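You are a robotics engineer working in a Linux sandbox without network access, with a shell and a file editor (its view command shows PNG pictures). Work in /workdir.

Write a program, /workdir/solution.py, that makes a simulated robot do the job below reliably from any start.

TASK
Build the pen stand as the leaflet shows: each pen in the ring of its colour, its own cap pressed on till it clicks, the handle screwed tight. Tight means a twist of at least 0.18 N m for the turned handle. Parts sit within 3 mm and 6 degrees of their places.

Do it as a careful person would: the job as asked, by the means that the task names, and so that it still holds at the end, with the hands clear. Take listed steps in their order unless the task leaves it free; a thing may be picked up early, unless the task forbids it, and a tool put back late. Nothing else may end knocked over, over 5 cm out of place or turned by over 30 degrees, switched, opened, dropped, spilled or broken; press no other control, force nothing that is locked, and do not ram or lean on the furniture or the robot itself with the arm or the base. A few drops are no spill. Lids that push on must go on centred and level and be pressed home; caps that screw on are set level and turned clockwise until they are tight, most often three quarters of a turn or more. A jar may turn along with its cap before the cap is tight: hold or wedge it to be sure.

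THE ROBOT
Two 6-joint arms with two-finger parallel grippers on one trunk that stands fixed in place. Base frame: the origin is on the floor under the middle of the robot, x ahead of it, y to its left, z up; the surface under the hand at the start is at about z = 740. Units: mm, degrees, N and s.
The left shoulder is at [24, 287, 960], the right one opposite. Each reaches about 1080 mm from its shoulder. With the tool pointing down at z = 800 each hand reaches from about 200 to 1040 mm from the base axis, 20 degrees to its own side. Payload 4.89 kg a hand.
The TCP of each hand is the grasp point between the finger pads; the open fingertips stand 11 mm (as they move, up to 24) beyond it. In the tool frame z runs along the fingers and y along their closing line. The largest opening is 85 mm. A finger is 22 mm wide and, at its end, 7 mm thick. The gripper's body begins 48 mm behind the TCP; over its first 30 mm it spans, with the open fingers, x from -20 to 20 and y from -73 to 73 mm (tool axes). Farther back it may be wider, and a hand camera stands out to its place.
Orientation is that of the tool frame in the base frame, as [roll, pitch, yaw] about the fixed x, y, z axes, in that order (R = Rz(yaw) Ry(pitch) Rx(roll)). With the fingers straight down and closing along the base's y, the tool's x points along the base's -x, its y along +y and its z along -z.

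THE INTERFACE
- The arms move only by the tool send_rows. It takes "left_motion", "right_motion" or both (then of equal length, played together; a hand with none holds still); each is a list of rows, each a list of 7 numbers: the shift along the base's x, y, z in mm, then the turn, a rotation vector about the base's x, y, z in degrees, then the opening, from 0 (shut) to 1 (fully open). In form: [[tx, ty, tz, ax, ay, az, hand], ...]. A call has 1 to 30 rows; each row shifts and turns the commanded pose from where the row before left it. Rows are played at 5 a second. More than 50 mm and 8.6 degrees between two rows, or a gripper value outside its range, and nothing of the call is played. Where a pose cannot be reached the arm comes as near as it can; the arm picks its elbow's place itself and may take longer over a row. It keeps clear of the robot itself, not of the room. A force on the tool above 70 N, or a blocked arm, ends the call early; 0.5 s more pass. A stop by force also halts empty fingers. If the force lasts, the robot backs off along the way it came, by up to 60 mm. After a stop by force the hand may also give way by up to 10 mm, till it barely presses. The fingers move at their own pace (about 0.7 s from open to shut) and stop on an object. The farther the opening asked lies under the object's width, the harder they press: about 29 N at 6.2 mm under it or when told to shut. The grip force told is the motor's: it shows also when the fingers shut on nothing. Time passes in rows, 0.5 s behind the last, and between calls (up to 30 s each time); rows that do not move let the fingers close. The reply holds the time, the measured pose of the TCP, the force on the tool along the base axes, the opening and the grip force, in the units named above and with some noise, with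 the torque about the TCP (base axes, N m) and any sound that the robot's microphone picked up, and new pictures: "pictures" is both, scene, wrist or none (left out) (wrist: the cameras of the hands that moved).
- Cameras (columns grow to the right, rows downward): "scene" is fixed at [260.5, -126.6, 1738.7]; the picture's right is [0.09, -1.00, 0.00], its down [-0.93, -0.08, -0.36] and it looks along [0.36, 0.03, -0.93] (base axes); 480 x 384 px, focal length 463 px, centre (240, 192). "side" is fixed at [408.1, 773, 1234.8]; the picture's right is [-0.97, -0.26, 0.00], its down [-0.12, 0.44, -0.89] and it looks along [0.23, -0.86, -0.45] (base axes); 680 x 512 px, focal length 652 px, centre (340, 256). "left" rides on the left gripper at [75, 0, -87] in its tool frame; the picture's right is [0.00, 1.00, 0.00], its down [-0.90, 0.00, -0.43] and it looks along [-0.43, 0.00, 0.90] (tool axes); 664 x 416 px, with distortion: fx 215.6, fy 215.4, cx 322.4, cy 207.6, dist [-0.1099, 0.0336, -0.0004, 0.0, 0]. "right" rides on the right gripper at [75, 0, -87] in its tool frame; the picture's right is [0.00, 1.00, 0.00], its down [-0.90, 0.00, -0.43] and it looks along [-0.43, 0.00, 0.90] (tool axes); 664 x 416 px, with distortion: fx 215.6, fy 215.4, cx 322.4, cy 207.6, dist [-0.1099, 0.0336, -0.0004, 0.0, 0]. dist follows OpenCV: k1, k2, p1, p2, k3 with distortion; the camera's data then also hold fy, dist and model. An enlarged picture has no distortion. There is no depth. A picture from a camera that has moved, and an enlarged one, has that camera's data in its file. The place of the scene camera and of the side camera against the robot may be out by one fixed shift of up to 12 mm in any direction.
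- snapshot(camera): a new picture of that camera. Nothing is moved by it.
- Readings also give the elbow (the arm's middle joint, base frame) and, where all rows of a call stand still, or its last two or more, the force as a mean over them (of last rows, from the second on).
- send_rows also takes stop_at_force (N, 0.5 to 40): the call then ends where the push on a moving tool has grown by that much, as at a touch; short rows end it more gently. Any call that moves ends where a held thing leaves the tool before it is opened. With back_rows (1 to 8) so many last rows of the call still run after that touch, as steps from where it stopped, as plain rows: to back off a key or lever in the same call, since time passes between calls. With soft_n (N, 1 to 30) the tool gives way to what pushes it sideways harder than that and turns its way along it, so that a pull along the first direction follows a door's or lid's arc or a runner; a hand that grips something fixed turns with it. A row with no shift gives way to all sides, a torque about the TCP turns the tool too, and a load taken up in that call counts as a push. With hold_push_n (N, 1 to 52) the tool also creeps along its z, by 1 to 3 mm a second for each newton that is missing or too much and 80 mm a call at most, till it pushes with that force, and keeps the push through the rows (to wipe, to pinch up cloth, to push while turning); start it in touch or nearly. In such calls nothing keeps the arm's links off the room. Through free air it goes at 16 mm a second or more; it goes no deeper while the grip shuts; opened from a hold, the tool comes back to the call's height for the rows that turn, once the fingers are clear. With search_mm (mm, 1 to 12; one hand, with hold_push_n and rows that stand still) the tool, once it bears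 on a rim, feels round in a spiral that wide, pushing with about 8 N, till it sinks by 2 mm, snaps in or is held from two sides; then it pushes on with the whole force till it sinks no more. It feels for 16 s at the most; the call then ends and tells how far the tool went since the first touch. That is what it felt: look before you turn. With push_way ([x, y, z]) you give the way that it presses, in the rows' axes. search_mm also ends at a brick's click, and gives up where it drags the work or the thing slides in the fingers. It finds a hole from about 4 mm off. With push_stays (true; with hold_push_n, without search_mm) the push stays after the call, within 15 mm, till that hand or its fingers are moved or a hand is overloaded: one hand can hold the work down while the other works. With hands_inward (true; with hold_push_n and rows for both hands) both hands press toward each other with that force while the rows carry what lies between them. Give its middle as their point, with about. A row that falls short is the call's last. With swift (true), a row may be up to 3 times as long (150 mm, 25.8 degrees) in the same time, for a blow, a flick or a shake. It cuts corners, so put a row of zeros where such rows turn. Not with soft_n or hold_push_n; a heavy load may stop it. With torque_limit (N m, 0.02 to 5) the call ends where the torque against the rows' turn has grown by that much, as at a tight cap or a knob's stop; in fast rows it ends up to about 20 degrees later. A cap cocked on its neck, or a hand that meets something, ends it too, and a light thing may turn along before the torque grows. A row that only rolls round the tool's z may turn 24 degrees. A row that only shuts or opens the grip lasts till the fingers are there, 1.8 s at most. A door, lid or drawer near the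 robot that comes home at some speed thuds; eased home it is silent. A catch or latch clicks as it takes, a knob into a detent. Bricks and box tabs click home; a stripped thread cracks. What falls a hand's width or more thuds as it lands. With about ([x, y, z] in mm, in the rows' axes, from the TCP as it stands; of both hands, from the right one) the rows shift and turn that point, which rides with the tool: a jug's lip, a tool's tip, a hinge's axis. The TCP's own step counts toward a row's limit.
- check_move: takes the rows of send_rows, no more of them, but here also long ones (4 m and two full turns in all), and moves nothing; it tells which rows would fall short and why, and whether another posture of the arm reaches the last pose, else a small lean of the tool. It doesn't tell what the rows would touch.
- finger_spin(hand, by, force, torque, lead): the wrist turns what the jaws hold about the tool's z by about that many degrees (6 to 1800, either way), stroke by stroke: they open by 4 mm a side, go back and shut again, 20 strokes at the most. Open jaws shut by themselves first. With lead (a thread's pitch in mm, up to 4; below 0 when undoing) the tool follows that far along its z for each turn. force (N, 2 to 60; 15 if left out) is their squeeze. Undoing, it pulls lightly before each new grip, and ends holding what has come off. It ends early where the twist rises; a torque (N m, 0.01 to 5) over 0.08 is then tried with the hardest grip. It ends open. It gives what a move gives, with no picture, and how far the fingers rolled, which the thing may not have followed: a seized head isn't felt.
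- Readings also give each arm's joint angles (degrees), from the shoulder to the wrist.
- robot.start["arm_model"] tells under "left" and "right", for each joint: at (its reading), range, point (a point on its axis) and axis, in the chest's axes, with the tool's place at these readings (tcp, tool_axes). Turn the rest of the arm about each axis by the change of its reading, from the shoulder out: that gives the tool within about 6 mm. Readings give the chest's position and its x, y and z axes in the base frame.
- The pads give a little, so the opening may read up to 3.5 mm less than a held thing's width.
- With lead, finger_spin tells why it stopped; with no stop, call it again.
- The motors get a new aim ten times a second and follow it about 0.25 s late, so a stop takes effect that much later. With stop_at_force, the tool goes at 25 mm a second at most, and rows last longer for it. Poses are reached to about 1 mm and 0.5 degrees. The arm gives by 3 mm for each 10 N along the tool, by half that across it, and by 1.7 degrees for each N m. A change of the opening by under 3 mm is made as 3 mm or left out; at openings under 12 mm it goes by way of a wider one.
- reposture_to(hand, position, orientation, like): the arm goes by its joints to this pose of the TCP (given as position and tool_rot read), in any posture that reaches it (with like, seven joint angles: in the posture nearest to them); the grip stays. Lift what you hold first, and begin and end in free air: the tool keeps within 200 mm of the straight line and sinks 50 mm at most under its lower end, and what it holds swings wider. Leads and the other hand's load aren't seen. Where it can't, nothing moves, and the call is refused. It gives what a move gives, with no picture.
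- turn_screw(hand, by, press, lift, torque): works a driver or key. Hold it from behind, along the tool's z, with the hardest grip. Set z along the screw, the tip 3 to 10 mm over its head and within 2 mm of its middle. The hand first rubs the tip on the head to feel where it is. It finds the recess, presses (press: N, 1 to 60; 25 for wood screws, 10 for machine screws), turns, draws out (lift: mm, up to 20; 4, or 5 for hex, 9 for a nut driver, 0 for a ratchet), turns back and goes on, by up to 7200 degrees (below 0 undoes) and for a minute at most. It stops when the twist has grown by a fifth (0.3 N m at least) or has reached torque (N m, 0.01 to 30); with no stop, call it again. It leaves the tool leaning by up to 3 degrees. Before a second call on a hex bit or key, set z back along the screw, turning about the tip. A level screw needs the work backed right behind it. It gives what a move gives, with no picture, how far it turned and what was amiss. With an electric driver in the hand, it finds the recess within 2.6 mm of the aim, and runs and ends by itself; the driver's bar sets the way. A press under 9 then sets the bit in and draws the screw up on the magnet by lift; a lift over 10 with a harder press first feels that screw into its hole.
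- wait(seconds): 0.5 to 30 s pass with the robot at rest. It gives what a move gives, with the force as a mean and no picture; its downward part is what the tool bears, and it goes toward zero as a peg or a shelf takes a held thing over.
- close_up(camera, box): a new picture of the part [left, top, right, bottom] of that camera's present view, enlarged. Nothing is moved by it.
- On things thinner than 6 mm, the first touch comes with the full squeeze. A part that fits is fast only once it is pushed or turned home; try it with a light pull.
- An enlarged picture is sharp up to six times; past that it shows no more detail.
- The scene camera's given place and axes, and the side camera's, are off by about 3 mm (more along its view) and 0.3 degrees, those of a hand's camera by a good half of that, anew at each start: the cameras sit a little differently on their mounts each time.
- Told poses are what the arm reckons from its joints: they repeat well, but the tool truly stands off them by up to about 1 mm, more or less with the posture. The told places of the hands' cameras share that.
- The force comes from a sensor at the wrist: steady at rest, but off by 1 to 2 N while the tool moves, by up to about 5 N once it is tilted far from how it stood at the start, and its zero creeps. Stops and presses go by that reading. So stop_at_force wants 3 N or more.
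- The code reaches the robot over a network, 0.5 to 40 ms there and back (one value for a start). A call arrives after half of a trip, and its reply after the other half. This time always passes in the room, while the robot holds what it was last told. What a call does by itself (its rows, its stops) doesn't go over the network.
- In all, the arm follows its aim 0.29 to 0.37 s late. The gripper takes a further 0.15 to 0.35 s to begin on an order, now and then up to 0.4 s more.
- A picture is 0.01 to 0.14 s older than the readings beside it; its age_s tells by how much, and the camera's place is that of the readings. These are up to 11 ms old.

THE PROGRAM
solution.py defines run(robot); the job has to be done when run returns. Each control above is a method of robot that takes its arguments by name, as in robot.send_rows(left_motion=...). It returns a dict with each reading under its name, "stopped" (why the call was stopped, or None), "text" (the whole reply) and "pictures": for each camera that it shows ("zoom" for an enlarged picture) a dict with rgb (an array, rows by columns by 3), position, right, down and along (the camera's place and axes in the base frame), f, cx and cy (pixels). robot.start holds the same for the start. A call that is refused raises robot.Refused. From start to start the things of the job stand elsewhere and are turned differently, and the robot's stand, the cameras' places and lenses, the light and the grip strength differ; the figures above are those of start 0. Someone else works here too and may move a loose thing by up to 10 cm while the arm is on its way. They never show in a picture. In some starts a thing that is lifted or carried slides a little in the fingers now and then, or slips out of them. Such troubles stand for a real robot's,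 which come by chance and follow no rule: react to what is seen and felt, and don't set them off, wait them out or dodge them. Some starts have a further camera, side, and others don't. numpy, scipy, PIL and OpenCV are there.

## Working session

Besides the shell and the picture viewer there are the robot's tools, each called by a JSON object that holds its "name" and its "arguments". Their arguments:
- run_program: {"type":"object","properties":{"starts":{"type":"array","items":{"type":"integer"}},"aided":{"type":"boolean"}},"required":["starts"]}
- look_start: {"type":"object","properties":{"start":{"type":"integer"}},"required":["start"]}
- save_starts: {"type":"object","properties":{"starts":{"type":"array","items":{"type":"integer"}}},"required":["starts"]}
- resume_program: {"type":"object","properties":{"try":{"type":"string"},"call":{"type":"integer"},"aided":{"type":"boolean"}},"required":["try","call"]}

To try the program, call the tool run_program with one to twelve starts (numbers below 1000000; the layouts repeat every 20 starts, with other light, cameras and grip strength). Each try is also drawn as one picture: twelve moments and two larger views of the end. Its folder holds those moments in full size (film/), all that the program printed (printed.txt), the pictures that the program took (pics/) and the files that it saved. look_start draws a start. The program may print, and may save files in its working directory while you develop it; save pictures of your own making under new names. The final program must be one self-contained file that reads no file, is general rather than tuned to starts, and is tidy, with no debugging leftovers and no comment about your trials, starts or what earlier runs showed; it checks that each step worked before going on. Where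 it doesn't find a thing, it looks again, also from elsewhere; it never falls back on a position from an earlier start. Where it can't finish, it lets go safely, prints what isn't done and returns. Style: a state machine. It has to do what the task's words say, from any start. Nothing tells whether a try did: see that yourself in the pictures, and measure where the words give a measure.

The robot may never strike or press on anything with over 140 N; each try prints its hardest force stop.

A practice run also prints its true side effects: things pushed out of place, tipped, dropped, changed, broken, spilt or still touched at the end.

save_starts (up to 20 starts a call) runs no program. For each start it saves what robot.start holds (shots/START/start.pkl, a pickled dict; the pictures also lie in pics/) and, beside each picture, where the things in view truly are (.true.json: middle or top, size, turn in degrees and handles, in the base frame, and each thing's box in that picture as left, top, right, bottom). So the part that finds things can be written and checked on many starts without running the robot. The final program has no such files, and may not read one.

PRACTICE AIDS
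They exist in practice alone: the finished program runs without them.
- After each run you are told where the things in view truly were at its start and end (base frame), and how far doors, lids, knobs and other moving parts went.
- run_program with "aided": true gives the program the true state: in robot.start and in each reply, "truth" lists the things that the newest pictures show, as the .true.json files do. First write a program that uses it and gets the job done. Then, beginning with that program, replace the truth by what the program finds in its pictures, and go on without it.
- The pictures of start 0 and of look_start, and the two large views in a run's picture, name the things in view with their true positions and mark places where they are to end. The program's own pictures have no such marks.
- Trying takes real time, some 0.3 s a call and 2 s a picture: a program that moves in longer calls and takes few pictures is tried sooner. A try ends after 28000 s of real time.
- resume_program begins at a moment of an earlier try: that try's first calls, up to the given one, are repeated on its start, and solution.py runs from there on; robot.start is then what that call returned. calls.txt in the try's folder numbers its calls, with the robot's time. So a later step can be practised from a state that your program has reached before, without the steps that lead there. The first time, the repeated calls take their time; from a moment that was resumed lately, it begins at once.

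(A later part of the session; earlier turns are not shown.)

```bash
cd /workdir; cat src/60_plan.py
```

```text
# ------------------------------------------------------------------ planning

# What it counts against a grip to open less wide, and to have less room about the hand.
SLACK_COSTS = {6.0: 0.0, 4.0: 0.8, 2.5: 2.5, 1.5: 5.0}
ROOM_COSTS = {9.0: 0.0, 5.5: 0.5, 3.5: 1.5, 2.0: 4.0, 1.0: 8.0, 0.0: np.inf}
EASY = 5.0


def backed(pose, distance):
    """A pose of the tool, drawn back along the fingers."""
    return pose[0] - pose[1][:, 2] * distance, pose[1]


def raised(pose, height):
    return pose[0] + UP * height, pose[1]


class Grasp:
    """A way to take a part: the hand's pose, what the fingers span and how far they open."""

    def __init__(self, cost, part, tip, axes, width):
        self.cost, self.part, self.width, self.opening = cost, part, width, width
        self.pose = tip - axes[:, 2] * tip_reach(width), axes

    def lead(self):
        """From how far back the hand comes in along its fingers."""
        return float(np.max((self.pose[0] - self.part.bounds(0)) @ self.pose[1][:, 2])
                     + tip_reach(self.width) + 14)

    def room(self, relief):
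        axes = self.pose[1]
        closing = [hand_pieces(int(round(width)))[side] for side in (0, 1)
                   for width in (self.width, (self.width + self.opening) / 2)]
        points = self.pose[0] + np.vstack([hand_points(self.opening), *closing]) @ axes.T
        room = relief.clearance(points)
        if room and axes[2, 2] > -0.995:
            for distance in np.linspace(0, self.lead(), 5)[1:]:
                room = min(room, relief.clearance(points - axes[:, 2] * distance))
        return room


def top_grasps(part):
    """Grips along a standing part."""
    for yaw, rise in itertools.product(range(-165, 166, 15), (0, 5)):
        axes = frame(part.axis, -heading(float(yaw)))
        tip = part.station(part.shape.grip - rise)
        yield Grasp(abs(yaw) / 90 + rise / 2, part, tip, axes, part.shape.width)


def side_grasps(part):
    """Grips across a part that leave its top end free for the other hand."""
    if abs(part.axis[2]) > 0.85:
        ways = [(0, down, -45 * np.sign(part.axis[2])) for down in heading(np.arange(0, 360, 30))]
    else:
        down = frame(part.axis, -UP)[:, 0]
        ways = [(abs(roll) / 10 + abs(pitch) / 15, turn(part.axis * roll) @ down, pitch)
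                for roll in (0, -8, 8, -16, 16, -25, 25) for pitch in (0, -10, 10, -20, -30)]
    radius = part.shape.radius(part.shape.hold)
    for (cost, down, pitch), flip in itertools.product(ways, (1, -1)):
        z = down * np.cos(np.radians(pitch)) + part.axis * np.sin(np.radians(pitch))
        axes = frame(z, flip * part.axis)
        cost += angle(z, -UP) / 25 + 0.3 * (1 + axes[0, 0])
        for shift, (depth, shallow) in itertools.product(
                (0, 3, -3, 6, -6, 9), ((0.7, 0), (0.45, 0.8), (0.25, 3))):
            tip = part.station(part.shape.hold + shift) + z * depth * radius
            yield Grasp(cost + abs(shift) / 4 + shallow, part, tip, axes, 2 * radius)


def end_grasps(part):
    """Grips on both ends of a short lying part."""
    down = frame(part.axis, -UP)[:, 0]
    for roll, flip, shift, depth in itertools.product(
            (0, -15, 15, -30, 30), (1, -1), (0, -7, 7), (6, 3, 0)):
        z = turn(part.axis * roll) @ down
        axes = frame(z, flip * np.cross(part.axis, z))
        cost = 1.5 + abs(roll) / 15 + abs(shift) / 4 + (6 - depth) / 3 + 0.3 * (1 + axes[0, 0])
        tip = part.centre + z * depth + axes[:, 0] * shift
        yield Grasp(cost, part, tip, axes, part.shape.foot - part.shape.top)


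def grasps(part, shifting):
    """The grips that serve to fit a part, or those that serve to shift it."""
    if part.shape is SLEEVE and part.axis[2] > 0:
        part = part.reversed()
    if part.shape is DISC or part.standing():
        return list(top_grasps(part))
    if part.axis[2] > 0.85:
        return list(side_grasps(part)) if shifting else []
    found = list(side_grasps(part))
    if part.shape is SLEEVE or part.shape is CAP and shifting:
        found += side_grasps(part.reversed())
    if part.shape in (SLEEVE, CAP) and shifting:
        found += end_grasps(part)
    return found


class Planner:
    """Works out poses and ways from what is known of the scene. It moves nothing."""

    MARGIN = 14.0

    def __init__(self, rig, scene):
        self.rig, self.scene = rig, scene

    def park_pose(self, arm):
        """Aside from the work, with the stand in the camera's view."""
        place = self.scene.base.centre + [-10, 280 * arm.side, 215]
        return place, turn(-X * arm.side * 25) @ downward()

    def apart(self, arm, pose):
        """Whether the hand at this pose would be well clear of the other one."""
        other = self.rig.other(arm)
        mine = pose[0] + arm.body()[::17] @ pose[1].T
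        theirs = other.place + other.body()[::17] @ other.axes.T
        return np.linalg.norm(mine[:, None] - theirs, axis=-1).min() > 70

    def lack(self, relief, points):
        """How much higher points have to be to pass safely."""
        return self.MARGIN - float(relief.gaps(points, self.MARGIN).min())

    def cleared(self, arm, pose):
        """A pose, raised as far as it takes to be safe there."""
        relief = self.scene.relief(pose[0], 330, 4.0, self.scene.others())
        return raised(pose, max(self.lack(relief, pose[0] + arm.body() @ pose[1].T), 0))

    def route(self, arm, goal):
        """The corners of a safe way to a pose: up, across and down. None if it is out of reach."""
        if not arm.reaches(goal):
            return None
        start, body = arm.pose, arm.body()
        poses = [start] + arm.way(start, goal, arm.read("joint angles"), 12)[0]
        relief = self.scene.relief([start[0], goal[0]], 330, 4.0, self.scene.others())
        lacks = [(self.lack(relief, place + body @ axes.T), place[2]) for place, axes in poses]
        level = max((lack + z for lack, z in lacks if lack > 0), default=0)
        turns = [raised(pose, level - pose[0][2]) for pose in (start, goal)
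                 if level > pose[0][2] + 1]
        return turns if arm.reaches(*turns, goal) else None

    def look_poses(self, arm, part):
        """Poses for slanting views of a part, the best pair first."""
        others = self.scene.others(part)
        relief = self.scene.relief(part.centre, 420, 3.0, others)
        sights = part.bounds(0)[::5]
        sights = sights[sights[:, 2] >= part.centre[2] - 1]
        hand = self.scene.relief(part.centre, 420, 4.0, others + [part])
        slant = 0.8 if part.shape in (PEN, CAP) else 0.6
        first = bearing(part.axis) if abs(part.axis[2]) < 0.85 else 0.0
        options = []
        for offset in (38, -38, 142, -142, 75, -75, 105, -105):
            way = unit(UP + slant * heading(first + offset))
            cost = (1.2 if part.shape is CAP else 0.6) * (60 < abs(offset) < 120)
            poses = []
            for yaw, distance in itertools.product((0, 80, -80), (155, 185, 220, 260, 300)):
                axes = turn(align(-UP, -way)) @ downward(yaw)
                camera = part.centre + way * distance
                place = camera - axes @ arm.seat[0]
                if self.lack(hand, place + arm.body() @ axes.T) < 0:
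                    lines = sights + (camera - sights) * np.linspace(0.02, 0.8, 50)[:, None, None]
                    hidden = np.mean(relief.gaps(lines).min(0) < 0)
                    poses.append((cost + 4 * hidden + distance / 100 + abs(yaw) / 200, place, axes))
            for total, *pose in sorted(poses, key=lambda p: p[0])[:4]:
                if self.apart(arm, pose) and arm.reaches(raised(pose, 110), pose):
                    options.append((total + 0.4 * way[0], way, tuple(pose)))
                    break
        if len(options) < 2:
            raise Trouble(f"there is no place to look at the {part} from")
        options.sort(key=lambda option: option[0])
        pair = min(itertools.combinations(range(len(options)), 2), key=lambda ij: (
            options[ij[0]][0] + options[ij[1]][0]
            + self.pair_cost(part, options[ij[0]][1], options[ij[1]][1])))
        order = [*pair, *(i for i in range(len(options)) if i not in pair)]
        return [options[i][2] for i in order]

    @staticmethod
    def pair_cost(part, first, second):
        """What counts against two views that are too alike to tell how far the part is."""
        baseline = length(np.cross(first - second, part.axis))
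        both_ends = (first @ part.axis) * (second @ part.axis) < 0
        return 8 * max(0.6 - baseline, 0) + (0 if both_ends or part.shape is not CAP else 0.5)

    def best_grasp(self, part, obstacles, shifting=False, arm=None, good=0.0):
        """The easiest grip on a part, or the first good one, or None."""
        relief = self.scene.relief(part.centre, 260, 1.0, obstacles)
        relief.add_points(np.reshape(part.bumps, (-1, 3)))
        best, least = None, np.inf
        for grasp in sorted(grasps(part, shifting), key=lambda g: g.cost):
            if least <= max(grasp.cost, good):
                break
            option = None
            for slack, extra in SLACK_COSTS.items():
                if grasp.cost + extra < (option.cost if option else least):
                    trial = copy.copy(grasp)
                    trial.opening = grasp.width + 2 * slack
                    trial.cost += extra + ROOM_COSTS[trial.room(relief)]
                    if trial.cost < (option.cost if option else least):
                        option = trial
            if option and (arm is None or arm.reaches(backed(option.pose, 100), option.pose)):
                best, least = option, option.cost
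        return best

    def grasp_cost(self, part, obstacles, shifting=False):
        """How hard a part is to take among these obstacles."""
        obstacles = [p for p in obstacles if p is not part]
        grasp = self.best_grasp(part, obstacles, shifting, good=EASY / 2)
        if grasp is None:
            return np.inf
        spine = part.centre + part.axis * np.linspace(part.shape.top, part.shape.foot, 30)[:, None]
        above = Relief(spine, 10, 1.0, 0.0)
        for other in obstacles:
            above.add_points(other.skin())
        return grasp.cost + 10 * (above.gaps(spine[3:-3], 2.0).min() < 0)

    def with_stand_full(self):
        """The pens and caps as they will stand, and the other parts as they lie now."""
        full = [self.scene.home(p) for p in self.scene.parts if p.shape is not HANDLE]
        return full, [p for p in self.scene.others(*self.scene.done) if p.shape in (CAP, HANDLE)]

    def hemmed_in(self):
        """The parts that could not be taken well with the stand full, and their neighbours."""
        full, left = self.with_stand_full()
        while True:
            free = [p for p in left if (p.shape is CAP or len(left) == 1)
                    and self.grasp_cost(p, full + left) < EASY]
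            if not free:
                break
            left = [p for p in left if p not in free]
        return [p for p in left if p.shape is CAP or self.grasp_cost(p, full) >= EASY
                or any(length(p.centre - q.centre) < 85 for q in left if q is not p)]

    def free_pose(self, arm, part):
        """A pose that sets the load down where it is in no way and easy to take again."""
        full, lying = self.with_stand_full()
        load, present = arm.held(), self.scene.others(part)
        upright = arm.load.axis[2] > 0.85
        spots = level_grid((-170, -330), (130, 340), 20, TABLE_LEVEL).reshape(-1, 3)
        spots += self.scene.base.centre
        relief = self.scene.relief(spots, 330, 2.0, present)
        options = []
        for spot in spots[(spots[:, 1] - self.scene.base.centre[1]) * arm.side > 0]:
            reach = 14 + (max(p[:, 1].max() for p in part.shape.pieces) if upright
                          else part.shape.foot)
            ground = -relief.gaps(level_grid(spot - reach, spot + reach, 3, 0))
            if np.ptp(ground) < 1 and ground.max() < self.scene.level(TRAY_LEVEL) + 2:
                near = max(170 - length((spot - self.scene.base.centre)[:2]), 0)
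                options.append((length(spot - load.centre) + 3 * near, spot[:2], ground.max()))
        level = turn(align(load.axis, -UP if upright else load.axis * [1, 1, 0])) @ arm.axes
        for _, spot, ground in sorted(options, key=lambda option: option[0]):
            for spin in (0, 45, -45, 90, -90):
                axes = turn(UP * spin) @ level
                points = np.vstack([arm.load.skin(), hand_points(arm.width)]) @ axes.T
                place = np.append(spot - (axes @ arm.load.centre)[:2], ground - points[:, 2].min())
                hand = place + UP * 2 + hand_points(arm.width + 16) @ axes.T
                there = arm.load.moved(place, axes)
                if (relief.clearance(hand) > 5 and arm.reaches(raised((place, axes), 60))
                        and self.grasp_cost(there, [p for p in full + lying if p is not part]
                                            if part.shape in (CAP, HANDLE) else present) < EASY):
                    return place, axes
        raise Trouble(f"there is no free spot for the {part}")

    @staticmethod
    def taking_pose(giver):
        """Where the other hand grips, along the part, what the giver holds out to it."""
        part = giver.held()
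        pads = giver.place + hand_pieces(int(round(giver.width)))[0] @ giver.axes.T
        stations = (pads - part.centre) @ part.axis
        aside = np.abs((pads - part.centre) @ np.cross(part.axis, giver.axes[:, 1]))
        station = min(part.shape.grip, stations[aside < part.shape.width / 2 + 12].min() - 2)
        if station < part.shape.grip - 10:
            raise Trouble(f"too little of the {part} is free to take it over")
        axes = frame(part.axis, giver.axes[:, 1] * -np.sign(giver.axes[0, 1]))
        return backed((part.station(station), axes), tip_reach(part.shape.width))

    def giving_pose(self, giver):
        """Where the giver holds its load out: low over the table, in front of the tray."""
        load, taker, base = giver.load, self.rig.other(giver), self.scene.base.centre
        axes = frame(-UP, Y * giver.side) @ frame(UP + load.axis, load.axis - UP).T
        relief = self.scene.relief(base - X * 190, 420, 4.0, self.scene.others())
        options = []
        for x, y in itertools.product((-190, -160, -220, -130), (0, -50, 50)):
            place = base + [x, y, TABLE_LEVEL] - axes @ load.centre
            part = load.moved(place, axes)
            taking = backed((part.station(load.shape.grip), frame(part.axis, -X)), 24)
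            points = np.vstack([place + giver.body() @ axes.T,
                                taking[0] + hand_points(50) @ taking[1].T])
            for extra in (4, 50):
                height = self.lack(relief, points) + extra
                cost = height + abs(x + 190) / 2 + abs(y) / 4
                options.append((cost, raised((place, axes), height), raised(taking, height)))
        for _, giving, taking in sorted(options, key=lambda option: option[0]):
            if (giver.reaches(raised(giving, 100), giving, backed(giving, 60))
                    and taker.reaches(backed(taking, 70), taking)):
                return giving
        raise Trouble("the hands cannot meet")

    def seat_pose(self, arm, part, yaw):
        """The pose of the hand that has its load at the part's place in the stand."""
        axes = downward(yaw) @ turn(align(arm.load.axis, UP))
        if arm.load.mark is not None:
            spin = wrap(self.scene.base.phase - bearing(axes @ arm.load.mark), RING_STEP)
            axes = turn(UP * spin) @ axes
        return self.scene.home(part).centre - axes @ arm.load.centre, axes

    def seat_yaw(self, arm, part):
        """The yaw of the hand that leaves it most room at the part's place."""
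        around = [p for p in self.scene.others() if p.colour != part.colour or p.shape is not PEN]
        relief = self.scene.relief(self.scene.base.centre, 300, 1.5, around)
        best, least = None, np.inf
        for yaw in sorted(range(-120, 121, 10), key=abs):
            pose = self.seat_pose(arm, part, yaw)
            points = pose[0] + np.vstack([hand_points(arm.width + w) for w in (0, 12)]) @ pose[1].T
            cost = abs(yaw) / 120 + ROOM_COSTS[relief.clearance(points)]
            if cost < least and arm.reaches(raised(pose, 120), pose):
                best, least = yaw, cost
        if best is None:
            raise Trouble(f"the hand has no room at the place of the {part}")
        return best
```

```bash
cd /workdir; cat src/70_job.py
```

```text
# ------------------------------------------------------------------ the job

class Job:
    """The state machine. Each state is a method that gives the next one, or None at the end."""

    TRIES_A_PART = 6
    TRIES_IN_ALL = 20

    def __init__(self, robot):
        self.rig = Rig(robot)
        self.scene = None
        self.planner = None
        self.part = None        # the part that is being dealt with
        self.arm = None         # the arm that deals with it
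        self.grasp = None
        self.shifting = False   # whether the part is only being moved out of the way
        self.crowded = True     # whether parts may still have to be moved out of the way
        self.doubted = False    # whether a last look has failed to show the part
        self.troubles = collections.Counter()
        self.shifts = collections.Counter()

    def run(self):
        state = self.find_base
        while state is not None:
            try:
                state = state()
            except Trouble as trouble:
                print(f"{state.__name__}: {trouble}")
                self.troubles[self.part] += 1
                worn_out = (self.troubles[self.part] >= self.TRIES_A_PART
                            or self.troubles.total() >= self.TRIES_IN_ALL)
                state = self.give_up if worn_out else self.recover

    # Moves and looks that the states share.

    def travel(self, arm, pose, detour=True):
        """Goes to a pose by a safe way, if need be by way of the parking place."""
        turns = self.planner.route(arm, pose)
        if turns is not None:
            if turns:
                self.rig.move(arm, *turns)
            self.rig.move(arm, pose, step=30 if turns else 45)
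        elif detour:
            self.travel(arm, self.planner.park_pose(arm), False)
            self.travel(arm, pose, False)
        else:
            raise Trouble(f"the {arm.name} arm has no way to {np.rint(pose[0])}")

    def draw_back(self, arm, distance):
        """Draws the hand back along its fingers, or else upwards, or else towards the robot."""
        poses = [backed(arm.pose, distance), raised(arm.pose, distance)]
        poses += [(place - X * distance / 2, axes) for place, axes in poses]
        pose = next(filter(arm.reaches, poses), None)
        if pose is not None:
            self.rig.move(arm, pose, step=15)

    def parked(self, arm):
        place, axes = self.planner.park_pose(arm)
        return length(arm.place - place) < 8 and length(turn_of(arm.axes @ axes.T)) < 4

    def park(self, arm):
        if not self.parked(arm):
            self.travel(arm, self.planner.park_pose(arm))

    def use(self, arm):
        """Makes way for an arm."""
        self.arm = arm
        self.park(self.rig.other(arm))

    def look_with_both(self, points):
        """Close views from both hands; neither shows the other's fingers."""
        views = []
        for arm in (self.arm, self.rig.other(self.arm)):
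            other = self.rig.other(arm)
            views.append(self.rig.close_up(arm, points))
            views[-1].leave_out_hand(*other.pose, other.width)
        return views

    def look_at_stand(self, *parts):
        """Views of the stand and of parts over it. The base is measured anew in them."""
        scene = self.scene
        for _ in range(2):
            views = self.look_with_both(np.vstack([scene.base.corners(),
                                                   *(part.bounds(14) for part in parts),
                                                   *(part.bounds(4) for part in scene.done)]))
            if (scene.track_base(views, list(parts))
                    or not scene.seek_base([self.rig.picture(arm) for arm in self.rig.arms])):
                break
        return views

    def looks(self, part, border):
        """Gathers close views of a part from other sides. Yields all so far, from two on."""
        self.arm.opening, views = 1.0, []
        for pose in self.planner.look_poses(self.arm, part):
            if len(views) < 4 and self.planner.route(self.arm, pose) is not None:
                self.travel(self.arm, pose)
                views.append(self.rig.close_up(self.arm, part.bounds(border)))
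                if len(views) > 1:
                    yield views

    def measure_load(self, views):
        """Corrects what is known of how the part sits in the fingers."""
        arm, best = self.arm, None
        guess = arm.held()
        for slid in (0, 8, -8, 16):
            start = guess.at(guess.centre + arm.axes[:, 2] * slid, guess.axis)
            found = start.fitted(views, (5, 0.5, 5), (1, 8), arm.axes, self.scene.done)
            if found.quality() > (best.quality() + 0.05 if best else 0.35):
                best = found
        if best is not None:
            arm.take(best)

    def check_grip(self, arm, width):
        if abs(arm.width - width + 0.5) > 3.5:
            raise Trouble(f"the fingers span {arm.width:.1f} mm, not the {self.part}")

    def unload(self, arm):
        """Notes that the part no longer rides with the hand."""
        if arm.load is not None:
            self.part.take_pose(arm.held())
            self.part.held, arm.load = False, None

    def let_go(self, arm, slack=6.0):
        """Opens the fingers and draws them back from what they held."""
        self.unload(arm)
        self.rig.grip(arm, arm.width + 2 * slack)
        self.draw_back(arm, 38)

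    # The states.

    def find_base(self):
        """Seeks the coloured rings, if need be from other places."""
        for place in (None, (520, 230), (700, 230), (600, 420)):
            for arm in self.rig.arms if place else ():
                self.rig.move(arm, (np.array([place[0], place[1] * arm.side, 1080.0]), downward()))
            overview = self.rig.call("snapshot", camera="scene")["pictures"]["scene"]
            views = [*map(self.rig.picture, self.rig.arms), View(overview, Eye())]
            score, centre, phase = max((spot_base(view, TABLE_HEIGHT - TABLE_LEVEL)
                                        for view in views), key=lambda found: found[0])
            if score > RINGS_SCORE:
                self.scene = Scene(Base(centre, phase))
                self.planner = Planner(self.rig, self.scene)
                return self.calibrate
        raise Trouble("the base is nowhere to be seen")

    def calibrate(self):
        """Each hand looks at the rings from several sides, which corrects its camera."""
        rough, bases = self.scene.base, []
        for arm in self.rig.arms:
            self.use(arm)
            arm.eye, views = Eye(), []
            for yaw, lean, distance in ((-80, (0, 0), 160), (0, (0, 25), 180), (80, (0, 0), 250),
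                                        (80, (0, 0), 160), (0, (-25, 0), 180), (0, (25, 0), 180)):
                axes = turn([-arm.side * lean[0], -lean[1], 0]) @ downward(yaw * arm.side)
                pose = backed((rough.centre, axes), distance)
                if arm.reaches(pose):
                    self.travel(arm, pose)
                    views.append(self.rig.close_up(arm, rough.corners()))
            base = rough.fitted(views, calibrate=True) if len(views) > 2 else None
            if base is None:
                raise Trouble("the rings of the base cannot be made out")
            colours = np.median([base.ring_colours(view) for view in views], axis=0)
            self.scene.ring_names, arm.eye.gains = name_rings(colours)
            bases.append(base)
        self.scene.base = Base(np.mean([b.centre for b in bases], axis=0), bases[0].phase)
        for arm, base in zip(self.rig.arms, bases):
            arm.eye.offset = self.scene.base.centre - base.centre
        return self.survey

    def sweep(self, spots):
        """Whole pictures from both hands, from spots (x, y, yaw) given about the base."""
        views = []
        for arm in (self.arm, self.rig.other(self.arm)):
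            self.use(arm)
            arm.opening = 1.0
            for x, y, yaw in spots:
                place = self.scene.base.centre + [x, y * arm.side, 170]
                pose = self.planner.cleared(arm, (place, downward(yaw * arm.side)))
                if self.planner.route(arm, pose) is not None:
                    self.travel(arm, pose)
                    views.append(self.rig.picture(arm))
            self.park(arm)
            views.append(self.rig.picture(arm))
        return views

    def survey(self):
        """Finds the tray, the leaflet and every part that is not yet in its place."""
        scene, views = self.scene, []
        self.park(self.arm)
        self.look_at_stand()
        for spots in (((-150, 190, -90), (90, 190, -90), (60, 140, 0), (60, 320, 0)),
                      ((-110, 400, 0), (-120, 60, 0), (90, 40, 0), (90, 400, -90))):
            views += self.sweep(spots)
            missed = scene.update(views)
            for arm in self.rig.arms:
                arm.walls = scene.walls()
            if not missed:
                break
        for part in scene.loose():
            if part in scene.seated and scene.sits_at_home(part):
                scene.build_in(part)
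        self.crowded = True
        return self.choose

    def choose(self):
        """Takes the next part in the leaflet's order, unless one has to be shifted first."""
        scene, planner = self.scene, self.planner
        due = scene.due()
        if not due:
            return self.final_check
        self.part, self.shifting, self.doubted = due[0], False, False
        due = [p for p in due if p.centre is not None]
        if not due:
            raise Trouble(f"the {self.part} is nowhere to be seen")
        if due[0].shape is PEN and self.crowded:
            hemmed = [p for p in planner.hemmed_in() if self.shifts[p] < 2]
            self.crowded = bool(hemmed)
            if self.choose_to_shift(hemmed, 1.5 * EASY):
                return self.inspect
        costs = {}
        for part in sorted(due, key=lambda p: self.troubles[p]):
            costs[part] = planner.grasp_cost(part, scene.others()) + 2 * self.troubles[part]
            if costs[part] < EASY:
                break
        self.part = min(costs, key=costs.get)
        if costs[self.part] >= EASY + 2 * self.troubles[self.part]:
            near = [p for p in scene.others(*scene.done) if self.shifts[p] < 2 and not p.standing()
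                    and any(p is q or length(p.centre - q.centre) < 90 for q in due)]
            self.choose_to_shift(near, costs[self.part] - 2)
        return self.inspect

    def choose_to_shift(self, parts, limit):
        costs = {p: self.planner.grasp_cost(p, self.scene.others(), True) for p in parts}
        if costs and min(costs.values()) < limit:
            self.part, self.shifting = min(costs, key=costs.get), True
        return self.shifting

    def inspect(self):
        """Looks closely at the part and its neighbours, and plans the grip."""
        scene, part = self.scene, self.part
        left, right = self.rig.arms
        self.use(left if part.centre[1] > scene.base.centre[1] else right)
        seen = False
        for views in self.looks(part, 62 if part.shape is DISC else 30):
            seen = scene.study(part, views)
            if seen and part.orient(views):
                break
        if not seen:
            part.misses.append(part.centre)
            raise Trouble(f"the {part} is not where it was seen")
        self.grasp = self.planner.best_grasp(part, scene.others(part), self.shifting, self.arm)
        if self.grasp is None and not self.shifting:
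            self.shifting = True
            self.grasp = self.planner.best_grasp(part, scene.others(part), True, self.arm)
        if self.grasp is None:
            part.bumps.clear()
            raise Trouble(f"the fingers have no room at the {part}")
        return self.pick

    def pick(self):
        """Has a last look, feels its way down, grips and lifts."""
        arm, part, grasp = self.arm, self.part, self.grasp
        arm.opening, self.rig.clicked = grasp.opening / FULL_WIDTH, False
        self.travel(arm, backed(grasp.pose, grasp.lead()))
        view = self.rig.close_up(arm, part.bounds(15))
        shift = self.scene.shift_of(grasp.part, view)
        if shift is None and not self.doubted:
            self.doubted = True
            return self.inspect
        shift = np.zeros(3) if shift is None else shift
        place, axes = grasp.pose[0] + shift, grasp.pose[1]
        if self.rig.feel(arm, (place, axes)):
            if (place - arm.place) @ axes[:, 2] > 3.5:
                part.bumps.extend(arm.place + fingertips(arm.width) @ arm.axes.T)
                raise Trouble(f"the fingers met something on their way to the {part}")
            self.rig.move(arm, backed(arm.pose, 1.5))
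        self.rig.grip(arm, 0)
        self.check_grip(arm, grasp.width)
        arm.take(grasp.part.moved(shift, np.eye(3)), between_pads=True)
        part.held, part.bumps = True, []
        if part.shape in (CAP, HANDLE) and self.scene.sits_at_home(part):
            return self.press if part.shape is CAP else self.screw
        way = -part.axis if part.standing() else UP
        self.rig.move(arm, (arm.place + way * 32, arm.axes), step=12)
        self.check_grip(arm, grasp.width)
        return self.set_aside if self.shifting else self.onward()

    def onward(self):
        """The state that takes the load on towards its place."""
        return self.insert if self.arm.load.axis[2] > 0.85 else self.hand_over

    def set_aside(self):
        """Sets the part down on a free spot."""
        arm = self.arm
        pose = self.planner.free_pose(arm, self.part)
        self.travel(arm, raised(pose, 16))
        self.rig.feel(arm, raised(pose, -5), 4)
        self.let_go(arm)
        self.shifts[self.part] += 1
        return self.choose

    def hand_over(self):
        """Passes a part that was lying to the other hand, which takes it by its top end."""
        giver, part = self.arm, self.part
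        taker = self.rig.other(giver)
        self.travel(giver, self.planner.giving_pose(giver))
        taker.opening = (part.shape.width + 18) / FULL_WIDTH
        self.travel(taker, backed(self.planner.taking_pose(giver), 65))
        views = self.look_with_both(giver.held().bounds(16))
        self.measure_load(views)
        hollow = giver.held().hollowness(views, -1) if part.shape is CAP else None
        if hollow is not None and hollow > HOLLOW:
            giver.load, self.shifting = giver.load.reversed(), True
            raise Trouble(f"the {part} is the wrong way round")
        pose = self.planner.taking_pose(giver)
        self.rig.move(taker, backed(pose, part.shape.grip - part.shape.top + 8))
        if self.rig.feel(taker, pose, step=4):
            raise Trouble(f"the fingers met the {part} too early")
        self.rig.grip(taker, 0)
        self.check_grip(taker, part.shape.width)
        taker.take(giver.held(), between_pads=True)
        giver.load, self.arm = None, taker
        self.rig.grip(giver, giver.width + 16)
        self.rig.move(giver, backed(giver.pose, 60), step=20)
        self.park(giver)
        self.check_grip(taker, part.shape.width)
        return self.insert

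    def insert(self):
        """Holds the part over its place, measures both, and lowers it until it is seated."""
        arm, part, planner = self.arm, self.part, self.planner
        shape = part.shape
        yaw = planner.seat_yaw(arm, part)
        tallest = max([ROD_TOP] + [p.shape.seat - p.shape.top for p in self.scene.done])
        hover = tallest + planner.MARGIN + 2 - (shape.seat - shape.foot)
        for _ in range(3):
            self.travel(arm, raised(planner.seat_pose(arm, part, 0), hover))
            before = arm.held()
            self.measure_load(self.look_at_stand(before))
            if angle(before.axis, arm.held().axis) < 5:
                break
        self.check_grip(arm, shape.width)
        seat = planner.seat_pose(arm, part, yaw)
        entry = shape.entry + 7 - (shape.seat - shape.foot)
        self.rig.move(arm, raised(seat, hover))
        self.rig.move(arm, raised(seat, entry), step=20)
        self.lower(seat, 8.0 if shape is HANDLE else 6.0)
        return {DISC: self.turn_disc, CAP: self.press, HANDLE: self.screw}.get(shape, self.release)

    def lower(self, seat, near):
        """Lowers the load to its seat. Where it is blocked, it is tried a little to each side."""
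        arm, shape = self.arm, self.part.shape
        offsets = [np.zeros(3), *(1.7 * heading(np.arange(0, 360, 60))),
                   *(3.6 * heading(np.arange(0, 360, 40)))]
        tried, least, offset = 0, np.inf, offsets[0]
        while True:
            touched = self.rig.feel(arm, (seat[0] + offset - UP * 10, seat[1]), 6)
            self.check_grip(arm, shape.width)
            if not touched:
                raise Trouble(f"the {self.part} finds no seat")
            height = arm.place[2] - seat[0][2]
            if height < near:
                return
            tried = 0 if height < least - 5 and offset.any() else tried + 1
            least = min(least, height)
            guided = shape is PEN and height < DISC_TOP
            if tried >= (7 if guided else len(offsets)):
                if height < 9.5:
                    return
                raise Trouble(f"the {self.part} is blocked {height:.0f} mm above its seat")
            offset = offsets[tried]
            self.rig.move(arm, raised(arm.pose, 3))
            self.rig.move(arm, (seat[0] + offset + UP * (height + 6), seat[1]))

    def turn_disc(self):
        """Turns the seated disc until its holes are over the rings."""
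        arm = self.arm
        for _ in range(3):
            views = self.look_at_stand(arm.held())
            mark, clarity = self.scene.home(self.part).hole_mark(views)
            spin = wrap(self.scene.base.phase - bearing(mark), RING_STEP)
            if clarity < 3 or abs(spin) < 1:
                break
            pose = arm.place, turn(UP * spin) @ arm.axes
            self.rig.move(arm, raised(arm.pose, 3), raised(pose, 3))
            self.rig.feel(arm, raised(pose, -2), 6)
        return self.release

    def press(self):
        """Presses the cap until it clicks: in the fingers, and then if need be with their tips."""
        arm = self.arm
        for force in (17, 21):
            if not self.rig.clicked:
                self.rig.play(arm, arm.still(6), hold_push_n=force)
        if not self.rig.clicked:
            self.let_go(arm)
            self.rig.grip(arm, 0)
            top = self.scene.home(self.part).station(CAP.top)
            self.rig.feel(arm, backed((top, arm.axes), tip_reach(0) - 3), 4)
            self.rig.play(arm, arm.still(8), hold_push_n=35)
        if not self.rig.clicked:
            print(f"the {self.part} was pressed with 35 N, but no click was heard")
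        return self.release

    def screw(self):
        """Starts the thread under a light push, then turns the handle until it is tight."""
        arm = self.arm
        self.rig.play(arm, arm.still(4), hold_push_n=8)
        room = min(165 - arm.read("joint angles")[6], 150)
        self.rig.play(arm, [arm.row(spin=-10 * UP)] * max(int(room / 10), 1),
                      hold_push_n=8, torque_limit=0.15)
        self.unload(arm)
        for _ in range(5):
            reply = self.rig.call("finger_spin", hand=arm.name, by=1800, force=20,
                                  torque=0.24, lead=1)
            arm.opening = arm.width / FULL_WIDTH
            if "rose to the torque" in reply["text"]:
                return self.release
        raise Trouble("the handle does not get tight")

    def release(self):
        """Leaves the part in the stand."""
        self.unload(self.arm)
        self.scene.build_in(self.part)
        self.let_go(self.arm, 5)
        return self.verify

    def verify(self):
        """Looks whether the part has stayed in its place."""
        self.rig.move(self.arm, raised(self.arm.pose, 50))
        if not self.seen_in_place(self.part, self.look_at_stand()):
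            self.scene.done.remove(self.part)
            raise Trouble(f"the {self.part} is not seen in its place")
        print(f"the {self.part} is in its place")
        return self.choose

    def seen_in_place(self, part, views):
        """Whether these views, or else closer ones, show a part at its place."""
        return any(self.scene.in_place(part, some)
                   for some in itertools.chain([views], self.looks(part, 45)))

    def final_check(self):
        """Has a last look at the top parts, which hold all the others, and clears the hands."""
        self.use(self.arm)
        self.park(self.arm)
        views = self.look_at_stand()
        *_, caps, (handle,) = self.scene.steps
        if self.scene.in_place(handle, views):
            unseen = [cap for cap in caps if not self.seen_in_place(cap, views)]
        else:
            unseen = [handle]
        self.park(self.arm)
        print(f"fitted, but not seen at the end: {', '.join(map(str, unseen))}" if unseen
              else "the pen stand is built")

    def free_hands(self):
        """Notes a load that was lost, and draws back and parks the empty hands."""
        for arm in self.rig.arms:
            if arm.load is not None and self.rig.grip(arm, 0) < 5:
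                self.unload(arm)
                self.part.centre = None
        for arm in self.rig.arms:
            if arm.load is None and not self.parked(arm):
                self.rig.grip(arm, max(arm.width + 6, arm.opening * FULL_WIDTH))
                self.draw_back(arm, 45)
                self.park(arm)

    def recover(self):
        """After a trouble, tries again with what is still held or has all looked for anew."""
        if self.scene is None or not self.scene.ring_names:
            return self.find_base
        self.free_hands()
        if self.arm.load is None:
            return self.survey
        if self.shifting or self.troubles[self.part] % 3 == 0:
            return self.set_aside
        return self.onward()

    def give_up(self):
        """Sets down what is held, clears the hands and tells what is left."""
        if self.scene is None:
            print("not done: all of the job")
            return
        with contextlib.suppress(Trouble):
            self.free_hands()
            if self.arm.load is not None:
                self.set_aside()
                self.park(self.arm)
        print("not done:", ", ".join(map(str, self.scene.loose())) or "the last check")


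def run(robot):
    Job(robot).run()
```

```bash
cd /workdir; cat src/50_scene.py
```

```text
# ------------------------------------------------------------------ the work place

def placed(points, pose):
    """Points of a thing that stands at pose = (x, y, z, yaw). The pose may be an array of them."""
    pose = np.asarray(pose, float)[..., None, :]
    ahead = heading(pose[..., 3])
    points = np.asarray(points, float)
    return (pose[..., :3] + points[:, :1] * ahead + points[:, 1:2] * np.cross(UP, ahead)
            + points[:, 2:] * UP)


def corners(half_x, half_y, z=0.0):
    return np.array([(-half_x, -half_y, z), (half_x, -half_y, z),
                     (half_x, half_y, z), (-half_x, half_y, z)], float)


def sides_of(half_x, half_y):
    """The right, far, left and near side of a rectangle."""
    box = corners(half_x, half_y)
    return list(zip(box, np.roll(box, -1, 0), (-Y, X, Y, -X)))


def fit_sides(views, images, sides, guess, spans, coarse, thick=False):
    """Finds the pose at which images are brighter inside a thing's sides than outside.

    Each side is (start, end, outward) in the thing's own axes; that of a thick thing counts
    only where its face is not seen. Gives the pose and the contrast of each side.
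    """
    pose, spans = np.array(guess, float), np.array(spans, float)
    for step in coarse / 2.0 ** np.arange(int(np.log2(coarse / 0.7)) + 1):
        steps = np.array([step, step, 1.0, step / 5])
        counts = np.ceil(spans / steps)
        ranges = [np.arange(-n, n + 1) * s for n, s in zip(counts, steps)]
        poses = pose + np.array(list(itertools.product(*ranges)))
        contrasts = []
        for start, end, outward in sides:
            line, inset = np.linspace(start, end, 14)[1:-1], max(step, 1.5) * np.array(outward)
            inner, outer = placed(line - inset, poses), placed(line + inset, poses)
            total, count = 0.0, 4.0
            for view, image in zip(views, images):
                within, beyond = view.project(inner), view.project(outer)
                change = sample(image, within) - sample(image, beyond)
                seen = view.shows(within) & view.shows(beyond)
                if thick:
                    seen &= np.sum((view.place - outer) * unit(outer - inner), -1) < 25
                total, count = total + np.where(seen, change, 0).sum(1), count + seen.sum(1)
            contrasts.append(total / count)
        best = np.argmax(np.sum(np.sqrt(np.maximum(contrasts, 0)), axis=0))
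        pose, spans = poses[best], steps * 1.4 * (spans > 0)
    return pose, np.array(contrasts)[:, best]


class Relief:
    """The height of the highest thing over each cell of a grid."""

    def __init__(self, points, border, step, level):
        points = np.reshape(points, (-1, 3))[:, :2]
        self.low, self.step = points.min(0) - border, step
        size = np.ceil((points.max(0) + border - self.low) / step).astype(int) + 1
        self.heights = np.full(size, level, np.float32)
        self.grown = {}

    def cells(self, points):
        return np.rint((points[..., :2] - self.low) / self.step).astype(int)

    def spans(self, points):
        cells = self.cells(points)
        return np.all((cells >= 0) & (cells < self.heights.shape), axis=-1)

    def add_block(self, outline):
        mask = np.zeros(self.heights.shape, np.uint8)
        cv2.fillConvexPoly(mask, np.int32(self.cells(outline)[:, ::-1]), 1)
        np.maximum(self.heights, outline[0, 2], out=self.heights, where=mask > 0)

    def add_post(self, top, radius):
        self.add_block(top + radius * heading(np.arange(0, 360, 10)))

    def add_points(self, points):
        points = points[self.spans(points)]
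        np.maximum.at(self.heights, tuple(self.cells(points).T), np.float32(points[:, 2]))

    def add_leaflet(self, pose):
        x, y = np.indices(self.heights.shape) * self.step + (self.low - pose[:2])[:, None, None]
        ahead = heading(pose[3])
        behind, aside = x * ahead[0] + y * ahead[1] + 3, y * ahead[0] - x * ahead[1]
        rise = np.clip(behind / np.tan(np.radians(LEAFLET_LEAN)), 0, LEAFLET_HEIGHT)
        rise *= np.abs(aside) < LEAFLET_WIDTH / 2 + 4
        self.heights = np.maximum(self.heights, np.float32(pose[2] + rise))

    def gaps(self, points, margin=0.0):
        """How far points are above everything within the margin around them."""
        if margin not in self.grown:
            reach = margin / self.step
            disc = np.hypot(*np.mgrid[-int(reach):int(reach) + 1, -int(reach):int(reach) + 1])
            self.grown[margin] = cv2.dilate(self.heights, np.uint8(disc <= reach + 0.3))
        cells = np.clip(self.cells(points), 0, np.array(self.heights.shape) - 1)
        return points[..., 2] - self.grown[margin][cells[..., 0], cells[..., 1]]

    def clearance(self, points):
        """How much room there is about points whose lowest may keep just above the ground."""
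        room, rise = 0.0, 0.3 * (points[:, 2] - points[:, 2].min())
        for margin in (1.0, 2.0, 3.5, 5.5, 9.0):
            if np.any(self.gaps(points, margin) < 1.4 + np.minimum(rise, margin)):
                break
            room = margin
        return room


class Scene:
    """What is known of the table and of the base, the tray, the leaflet and the parts on it."""

    def __init__(self, base):
        self.base = base
        self.ring_names = []
        self.table = None
        self.tray = None
        self.leaflet = None
        self.steps = [[Part(SLEEVE)], [Part(DISC)], [Part(PEN, c) for c in COLOURS],
                      [Part(CAP, c) for c in COLOURS], [Part(HANDLE)]]
        self.parts = [part for step in self.steps for part in step]
        self.done = []
        self.seated = set()  # the parts that were let go on their seats

    def level(self, level):
        return self.base.centre[2] + level

    def home(self, part):
        """The part as it sits in the finished stand."""
        spot = self.base.centre
        if part.colour != "brown":
            spot = self.base.rings()[self.ring_names.index(part.colour)]
        return part.at(spot + UP * part.shape.seat, -UP)

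    def sits_at_home(self, part):
        """Whether a part is known to sit on its place, if perhaps not yet fast."""
        off = part.centre - self.home(part).centre
        return part.standing() and length(off[:2]) < 9 and -4 < off[2] < 6

    def others(self, *parts):
        """The parts that are known to stand or lie somewhere, but for these."""
        return [p for p in self.parts if p.centre is not None and not p.held and p not in parts]

    def loose(self):
        return [p for p in self.parts if p not in self.done]

    def due(self):
        """The loose parts of the leaflet's first step that is not finished."""
        steps = ([p for p in step if p not in self.done] for step in self.steps)
        return next(filter(None, steps), [])

    def build_in(self, part):
        part.take_pose(self.home(part))
        self.done.append(part)
        self.seated.add(part)

    def move_base(self, base):
        """Takes a new pose for the base and for what is built on it."""
        rotation = turn(UP * (base.phase - self.base.phase))
        for part in self.done:
            part.take_pose(part.moved(base.centre - rotation @ self.base.centre, rotation))
        self.base = base

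    def track_base(self, views, covers):
        """Measures the base anew, and ties the views to it. Tells whether any shows it."""
        fits = [(view, self.base.fitted([view], self.done + covers)) for view in views]
        fits = [(view, base) for view, base in fits if base is not None]
        if fits:
            self.move_base(fits[0][1])
        for view, base in fits:
            view.place = view.place + self.base.centre - base.centre
        return bool(fits)

    def seek_base(self, views):
        """Looks for the base anywhere; the colours give its turn. Tells whether it was moved."""
        for view in views:
            score, centre, phase = spot_base(view, self.level(0))
            base = Base(centre, phase).fitted([view]) if score > RINGS_SCORE else None
            if base is None:
                continue
            names, _ = name_rings(base.ring_colours(view))
            steps = [(names.index(name) - n) % 7 for n, name in enumerate(self.ring_names)]
            base.phase += RING_STEP * steps[0]
            if len(set(steps)) == 1 and np.abs(base.rings() - self.base.rings()).max() > 4:
                self.move_base(base)
                return True
        return False

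    def racks(self):
        return [placed(corners(depth, width, height) + [x, y, 0], self.tray)
                for x, y, depth, width, height in TRAY_RACKS]

    def relief(self, points, border, step, parts):
        """The relief around some points, with the fixed things and the given parts."""
        relief = Relief(points, border, step, self.level(TABLE_LEVEL))
        if self.tray is not None:
            for outline in [placed(corners(*TRAY_HALF), self.tray), *self.racks()]:
                relief.add_block(outline)
            for x, y, radius, height in TRAY_PEGS:
                relief.add_post(placed([(x, y, height)], self.tray)[0], radius)
        if self.leaflet is not None:
            relief.add_leaflet(self.leaflet)
        relief.add_post(self.base.centre, BASE_RADIUS + 1)
        relief.add_post(self.base.centre + UP * ROD_TOP, 3.5)
        for part in parts:
            relief.add_points(part.skin())
        return relief

    def walls(self):
        """Walls may rise at the table's far edge and sides, or else just beyond the work place."""
        pose, (depth, width) = self.table, TABLE_HALF
        if pose is None:
            pose, (depth, width) = [*self.base.centre, 0], np.add(WORK_HALF, 40)
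        ways = heading(pose[3] + np.array([0, 90, -90]))
        return list(zip(pose[:3] + ways * np.array([[depth], [width], [width]]), ways))

    def find_table(self, views):
        tints = [tint_of(view.smooth / view.eye.gains) for view in views]
        images = [np.clip((tint[..., 1] - tint[..., 0]) * 20, -0.5, 0.5) for tint in tints]
        guess = [*self.base.centre[:2], self.level(TABLE_LEVEL), 0]
        pose, contrasts = fit_sides(views, images, sides_of(*TABLE_HALF)[:3], guess,
                                    (140, 140, 0, 10), 20)
        self.table = pose if np.all(contrasts > 0.02) else None

    def find_tray(self, views):
        images = [view.mask("wood") for view in views]
        guess = [*self.base.centre[:2], self.level(TRAY_LEVEL), 0]
        pose, contrasts = fit_sides(views, images, sides_of(*TRAY_HALF), guess,
                                    (140, 110, 0, 14), 14, True)
        self.tray = pose if np.sum(contrasts > 0.15) >= 3 else None

    def find_leaflet(self, views):
        left, right = np.array([(5, side * LEAFLET_WIDTH / 2, 10) for side in (1, -1)])
        rise = np.array([np.tan(np.radians(LEAFLET_LEAN)), 0, 1]) * 90
        sides = [(right, left, -X), (left, left + rise, Y), (right, right + rise, -Y)]
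        images = [np.log(view.smooth[..., 2] + 10) for view in views]
        pose = [*self.base.centre[:2] + [260, 0], self.level(TABLE_LEVEL), 0]
        pose, _ = fit_sides(views, images, sides[:1], pose, (150, 0, 0, 14), 5)
        pose, contrasts = fit_sides(views, images, sides, pose, (5, 230, 0, 1), 5)
        self.leaflet = pose if contrasts[0] > 0.05 else None

    def lookalikes(self, part):
        """Outlines of known things that may show the same colour as a part."""
        things = [p.bounds(2.0) for p in self.others(part)
                  if part.colour in (p.colour, "brown") or p.shape is CAP]
        if self.leaflet is not None:
            for y in np.linspace(-0.4, 0.4, 5) * LEAFLET_WIDTH:
                for low, high in ((0, 90), (90, 180), (180, LEAFLET_HEIGHT)):
                    strip = [(0.54 * z, y + dy, z) for z in (low, high) for dy in (-44, 44)]
                    things.append(placed(strip, self.leaflet))
        spokes = heading(np.arange(0, 360, 20))
        if part.colour != "brown":
            return things + [self.home(part).centre - UP * part.shape.seat + 19 * spokes]
        things += [ring + 13 * spokes for ring in self.base.rings()]
        if self.tray is not None:
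            things += [np.vstack([rack, rack * [1, 1, 0] + UP * self.tray[2]])
                       for rack in self.racks()]
        return things

    def rests(self, part, there):
        """Whether a part that is there would have something under it."""
        skin = there.skin(5)
        gaps = self.relief(there.centre, 90, 2.0, self.others(part)).gaps(skin, 4.0)
        return gaps.min() < 8 and skin[:, 2].min() > self.level(TABLE_LEVEL) - 12

    def covers(self, part, there):
        """The things that may hide a part that is there, or be mistaken for its edge."""
        return [p for p in self.others(part) if length(p.centre - there.centre) < 170
                and (p.standing() or p.colour == part.colour)]

    def seek(self, part, views):
        """Looks for the part anywhere in the views. Tells whether it was found."""
        level = heading(np.arange(0, 360, 10))
        flat, steep = (unit([way + UP * rise for way in level for rise in rises])
                       for rises in ((0, 0.35, -0.35), (0.8, -0.8, 2, -2)))
        groups = [[-UP]] if part.shape is DISC else [[-UP, UP, *flat], steep]
        tilt = (1, 1) if part.shape is DISC else (10, 10)
        relief = self.relief(self.base.centre + corners(*WORK_HALF), 0, 4.0,
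                             [p for p in self.done if p.shape is DISC])
        best, score = None, 0.13
        for ways in groups:
            guesses = likely_poses(part, views, self.lookalikes(part), relief, np.array(ways))
            for match, guess, showing in itertools.islice(guesses, 6):
                if match < score:
                    break
                if len(showing) > 1:
                    found = guess.fitted(showing, tilt=tilt, covers=self.covers(part, guess))
                    match *= found.quality() * part.credit(found.centre)
                    if part.shape is DISC:
                        match *= min(0.5 + found.hole_mark(showing)[1] / 10, 1)
                    if match > score and self.rests(part, found):
                        best, score = found, match
            if score > 0.35:
                break
        if best is not None:
            part.take_pose(best)
        return best is not None

    @staticmethod
    def votes(pen, centres, views, blanks=()):
        """In about how many views a pen's colour shows over each place where it might stand."""
        points = centres[:, None] - UP * np.array([NIB, NIB + 1, -24, -16, -6])[:, None]
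        shares = [sample(view.mask(pen.colour) * view.without(blanks), view.project(points))
                  for view in views]
        return np.sqrt(np.mean(shares, axis=-1)).sum(0) * pen.credit(centres)

    def find_in_racks(self, pens, views):
        """Tells by the colours over the racks' sockets which pen stands in which."""
        centres = placed([(x, y, PEN.foot) for x, y in TRAY_SOCKETS], self.tray)
        votes = np.reshape([self.votes(pen, centres, views) for pen in pens], (-1, len(centres)))
        for row, column in zip(*linear_sum_assignment(np.maximum(votes, VOTES), maximize=True)):
            if votes[row, column] > VOTES:
                pens[row].centre, pens[row].axis = centres[column], -UP

    def find_standing(self, pen, views):
        """Looks for a pen that stands on its foot anywhere, in the stand too."""
        low, high = (self.base.centre[:2] + side * np.array(WORK_HALF) for side in (-1, 1))
        feet = level_grid(low, high, 4.0, 0.0).reshape(-1, 3)
        relief = self.relief(feet, 0, 4.0, [p for p in self.done if p.shape is DISC])
        feet[:, 2] = -relief.gaps(feet)
        feet = np.vstack([feet[feet[:, 2] < self.level(DISC_TOP + 3)],
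                          self.base.rings(), self.base.rings() + UP * (PEN.seat - PEN.foot)])
        votes = self.votes(pen, feet + UP * PEN.foot, views, self.lookalikes(pen))
        if votes.max() > VOTES:
            pen.centre, pen.axis = feet[np.argmax(votes)] + UP * PEN.foot, -UP

    def update(self, views):
        """Finds all that is not yet built in, from the start. Gives the parts that it missed."""
        if self.table is None:
            self.find_table(views)
        if self.tray is None:
            self.find_tray(views)
        if self.leaflet is None:
            self.find_leaflet(views)
        for part in self.loose():
            part.centre = None
        if self.tray is not None:
            self.find_in_racks([p for p in self.loose() if p.shape is PEN], views)
        for part in self.due():
            if part.shape is CAP and self.in_place(part, views, 0.55):
                part.take_pose(self.home(part))
        for shape in (CAP, PEN, HANDLE, DISC, SLEEVE):
            for part in self.loose():
                if part.shape is shape and part.centre is None:
                    if not self.seek(part, views) and shape is PEN:
                        self.find_standing(part, views)
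        missed = [part for part in self.parts if part.centre is None]
        for part in self.seated.intersection(missed):
            part.take_pose(self.home(part))
        return missed

    def settled(self, part):
        """The part as it would rest on the ground, if it all but lies or stands flat on it."""
        ground = part.centre[2] - self.relief(part.centre, 10, 1.0, []).gaps(part.centre, 2.0)
        if abs(part.axis[2]) > (0.998 if part.shape is DISC else 0.99):
            height, axis = part.shape.foot, part.axis * UP
        elif abs(part.axis[2]) < 0.16:
            radii = [piece[:, 1].max() for piece in part.shape.painted if piece[:, 1].max() > 5]
            height, axis = (radii[0] + radii[-1]) / 2, part.axis * [1, 1, 0]
        else:
            return None
        if abs(part.centre[2] - ground - height) > 4:
            return None
        return part.at([*part.centre[:2], ground + height], axis)

    def refit(self, part, views):
        """Corrects the pose of a loose part by close views. Tells whether they show it."""
        if part.shape is PEN and part.standing():
            nib = find_nib(views, part.colour, part.station(NIB), (9, 9, 16))
            if nib is not None:
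                part.centre = nib - part.axis * NIB
            return nib is not None
        covers = self.covers(part, part)
        guesses = [part, part.reversed()] if part.shape in (PEN, HANDLE) else [part]
        found = max((guess.fitted(views, tilt=(15, 15), covers=covers) for guess in guesses),
                    key=Part.quality)
        if found.quality() < 0.5:
            return False
        flat = self.settled(found)
        if flat is not None:
            found = flat.fitted(views, (5, 5, 0.01), (0.01, 0.01 if flat.axis[2] else 10),
                                covers=covers)
        part.take_pose(found)
        return True

    def study(self, part, views):
        """Measures a part and its neighbours in close views. Tells whether they show the part."""
        if not (self.refit(part, views) or self.seek(part, views) and self.refit(part, views)):
            return False
        for other in self.others(part, *self.done):
            if sum(view.shows(view.project(other.bounds(0))).all() for view in views) > 1:
                self.refit(other, views)
        return True

    def shift_of(self, part, view):
        """How far a last view shows a part to be off its known place; None if it is gone."""
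        if part.shape is PEN and part.standing():
            nib = part.station(NIB)
            rays = nib_rays(view, part.colour, nib[2])
            shifts = view.place + rays * (nib[2] - view.place[2]) / rays[:, 2:] - nib
            shift = min(shifts, key=length, default=None)
        else:
            covers = [p for p in self.covers(part, part) if str(p) != str(part)]
            found = part.fitted([view], (1.5, 1.5, 0.01), (1, 1), covers=covers)
            shift = found.centre - part.centre if found.quality() > 0.4 else None
        return shift if shift is not None and length(shift) < 4 else None

    def in_place(self, part, views, quality=0.4):
        """Whether the views show a part at its place in the stand."""
        home = self.home(part)
        if part.shape is PEN:
            return find_nib(views, part.colour, home.station(NIB), (6, 6, 4)) is not None
        covers = [p for p in self.done if p is not part and p.shape is not SLEEVE]
        found = home.fitted(views, (6, 6, 6), (1, 1), covers=covers)
        off = found.centre - home.centre
        return found.quality() > quality and length(off[:2]) < 9 and abs(off[2]) < 3.5
```

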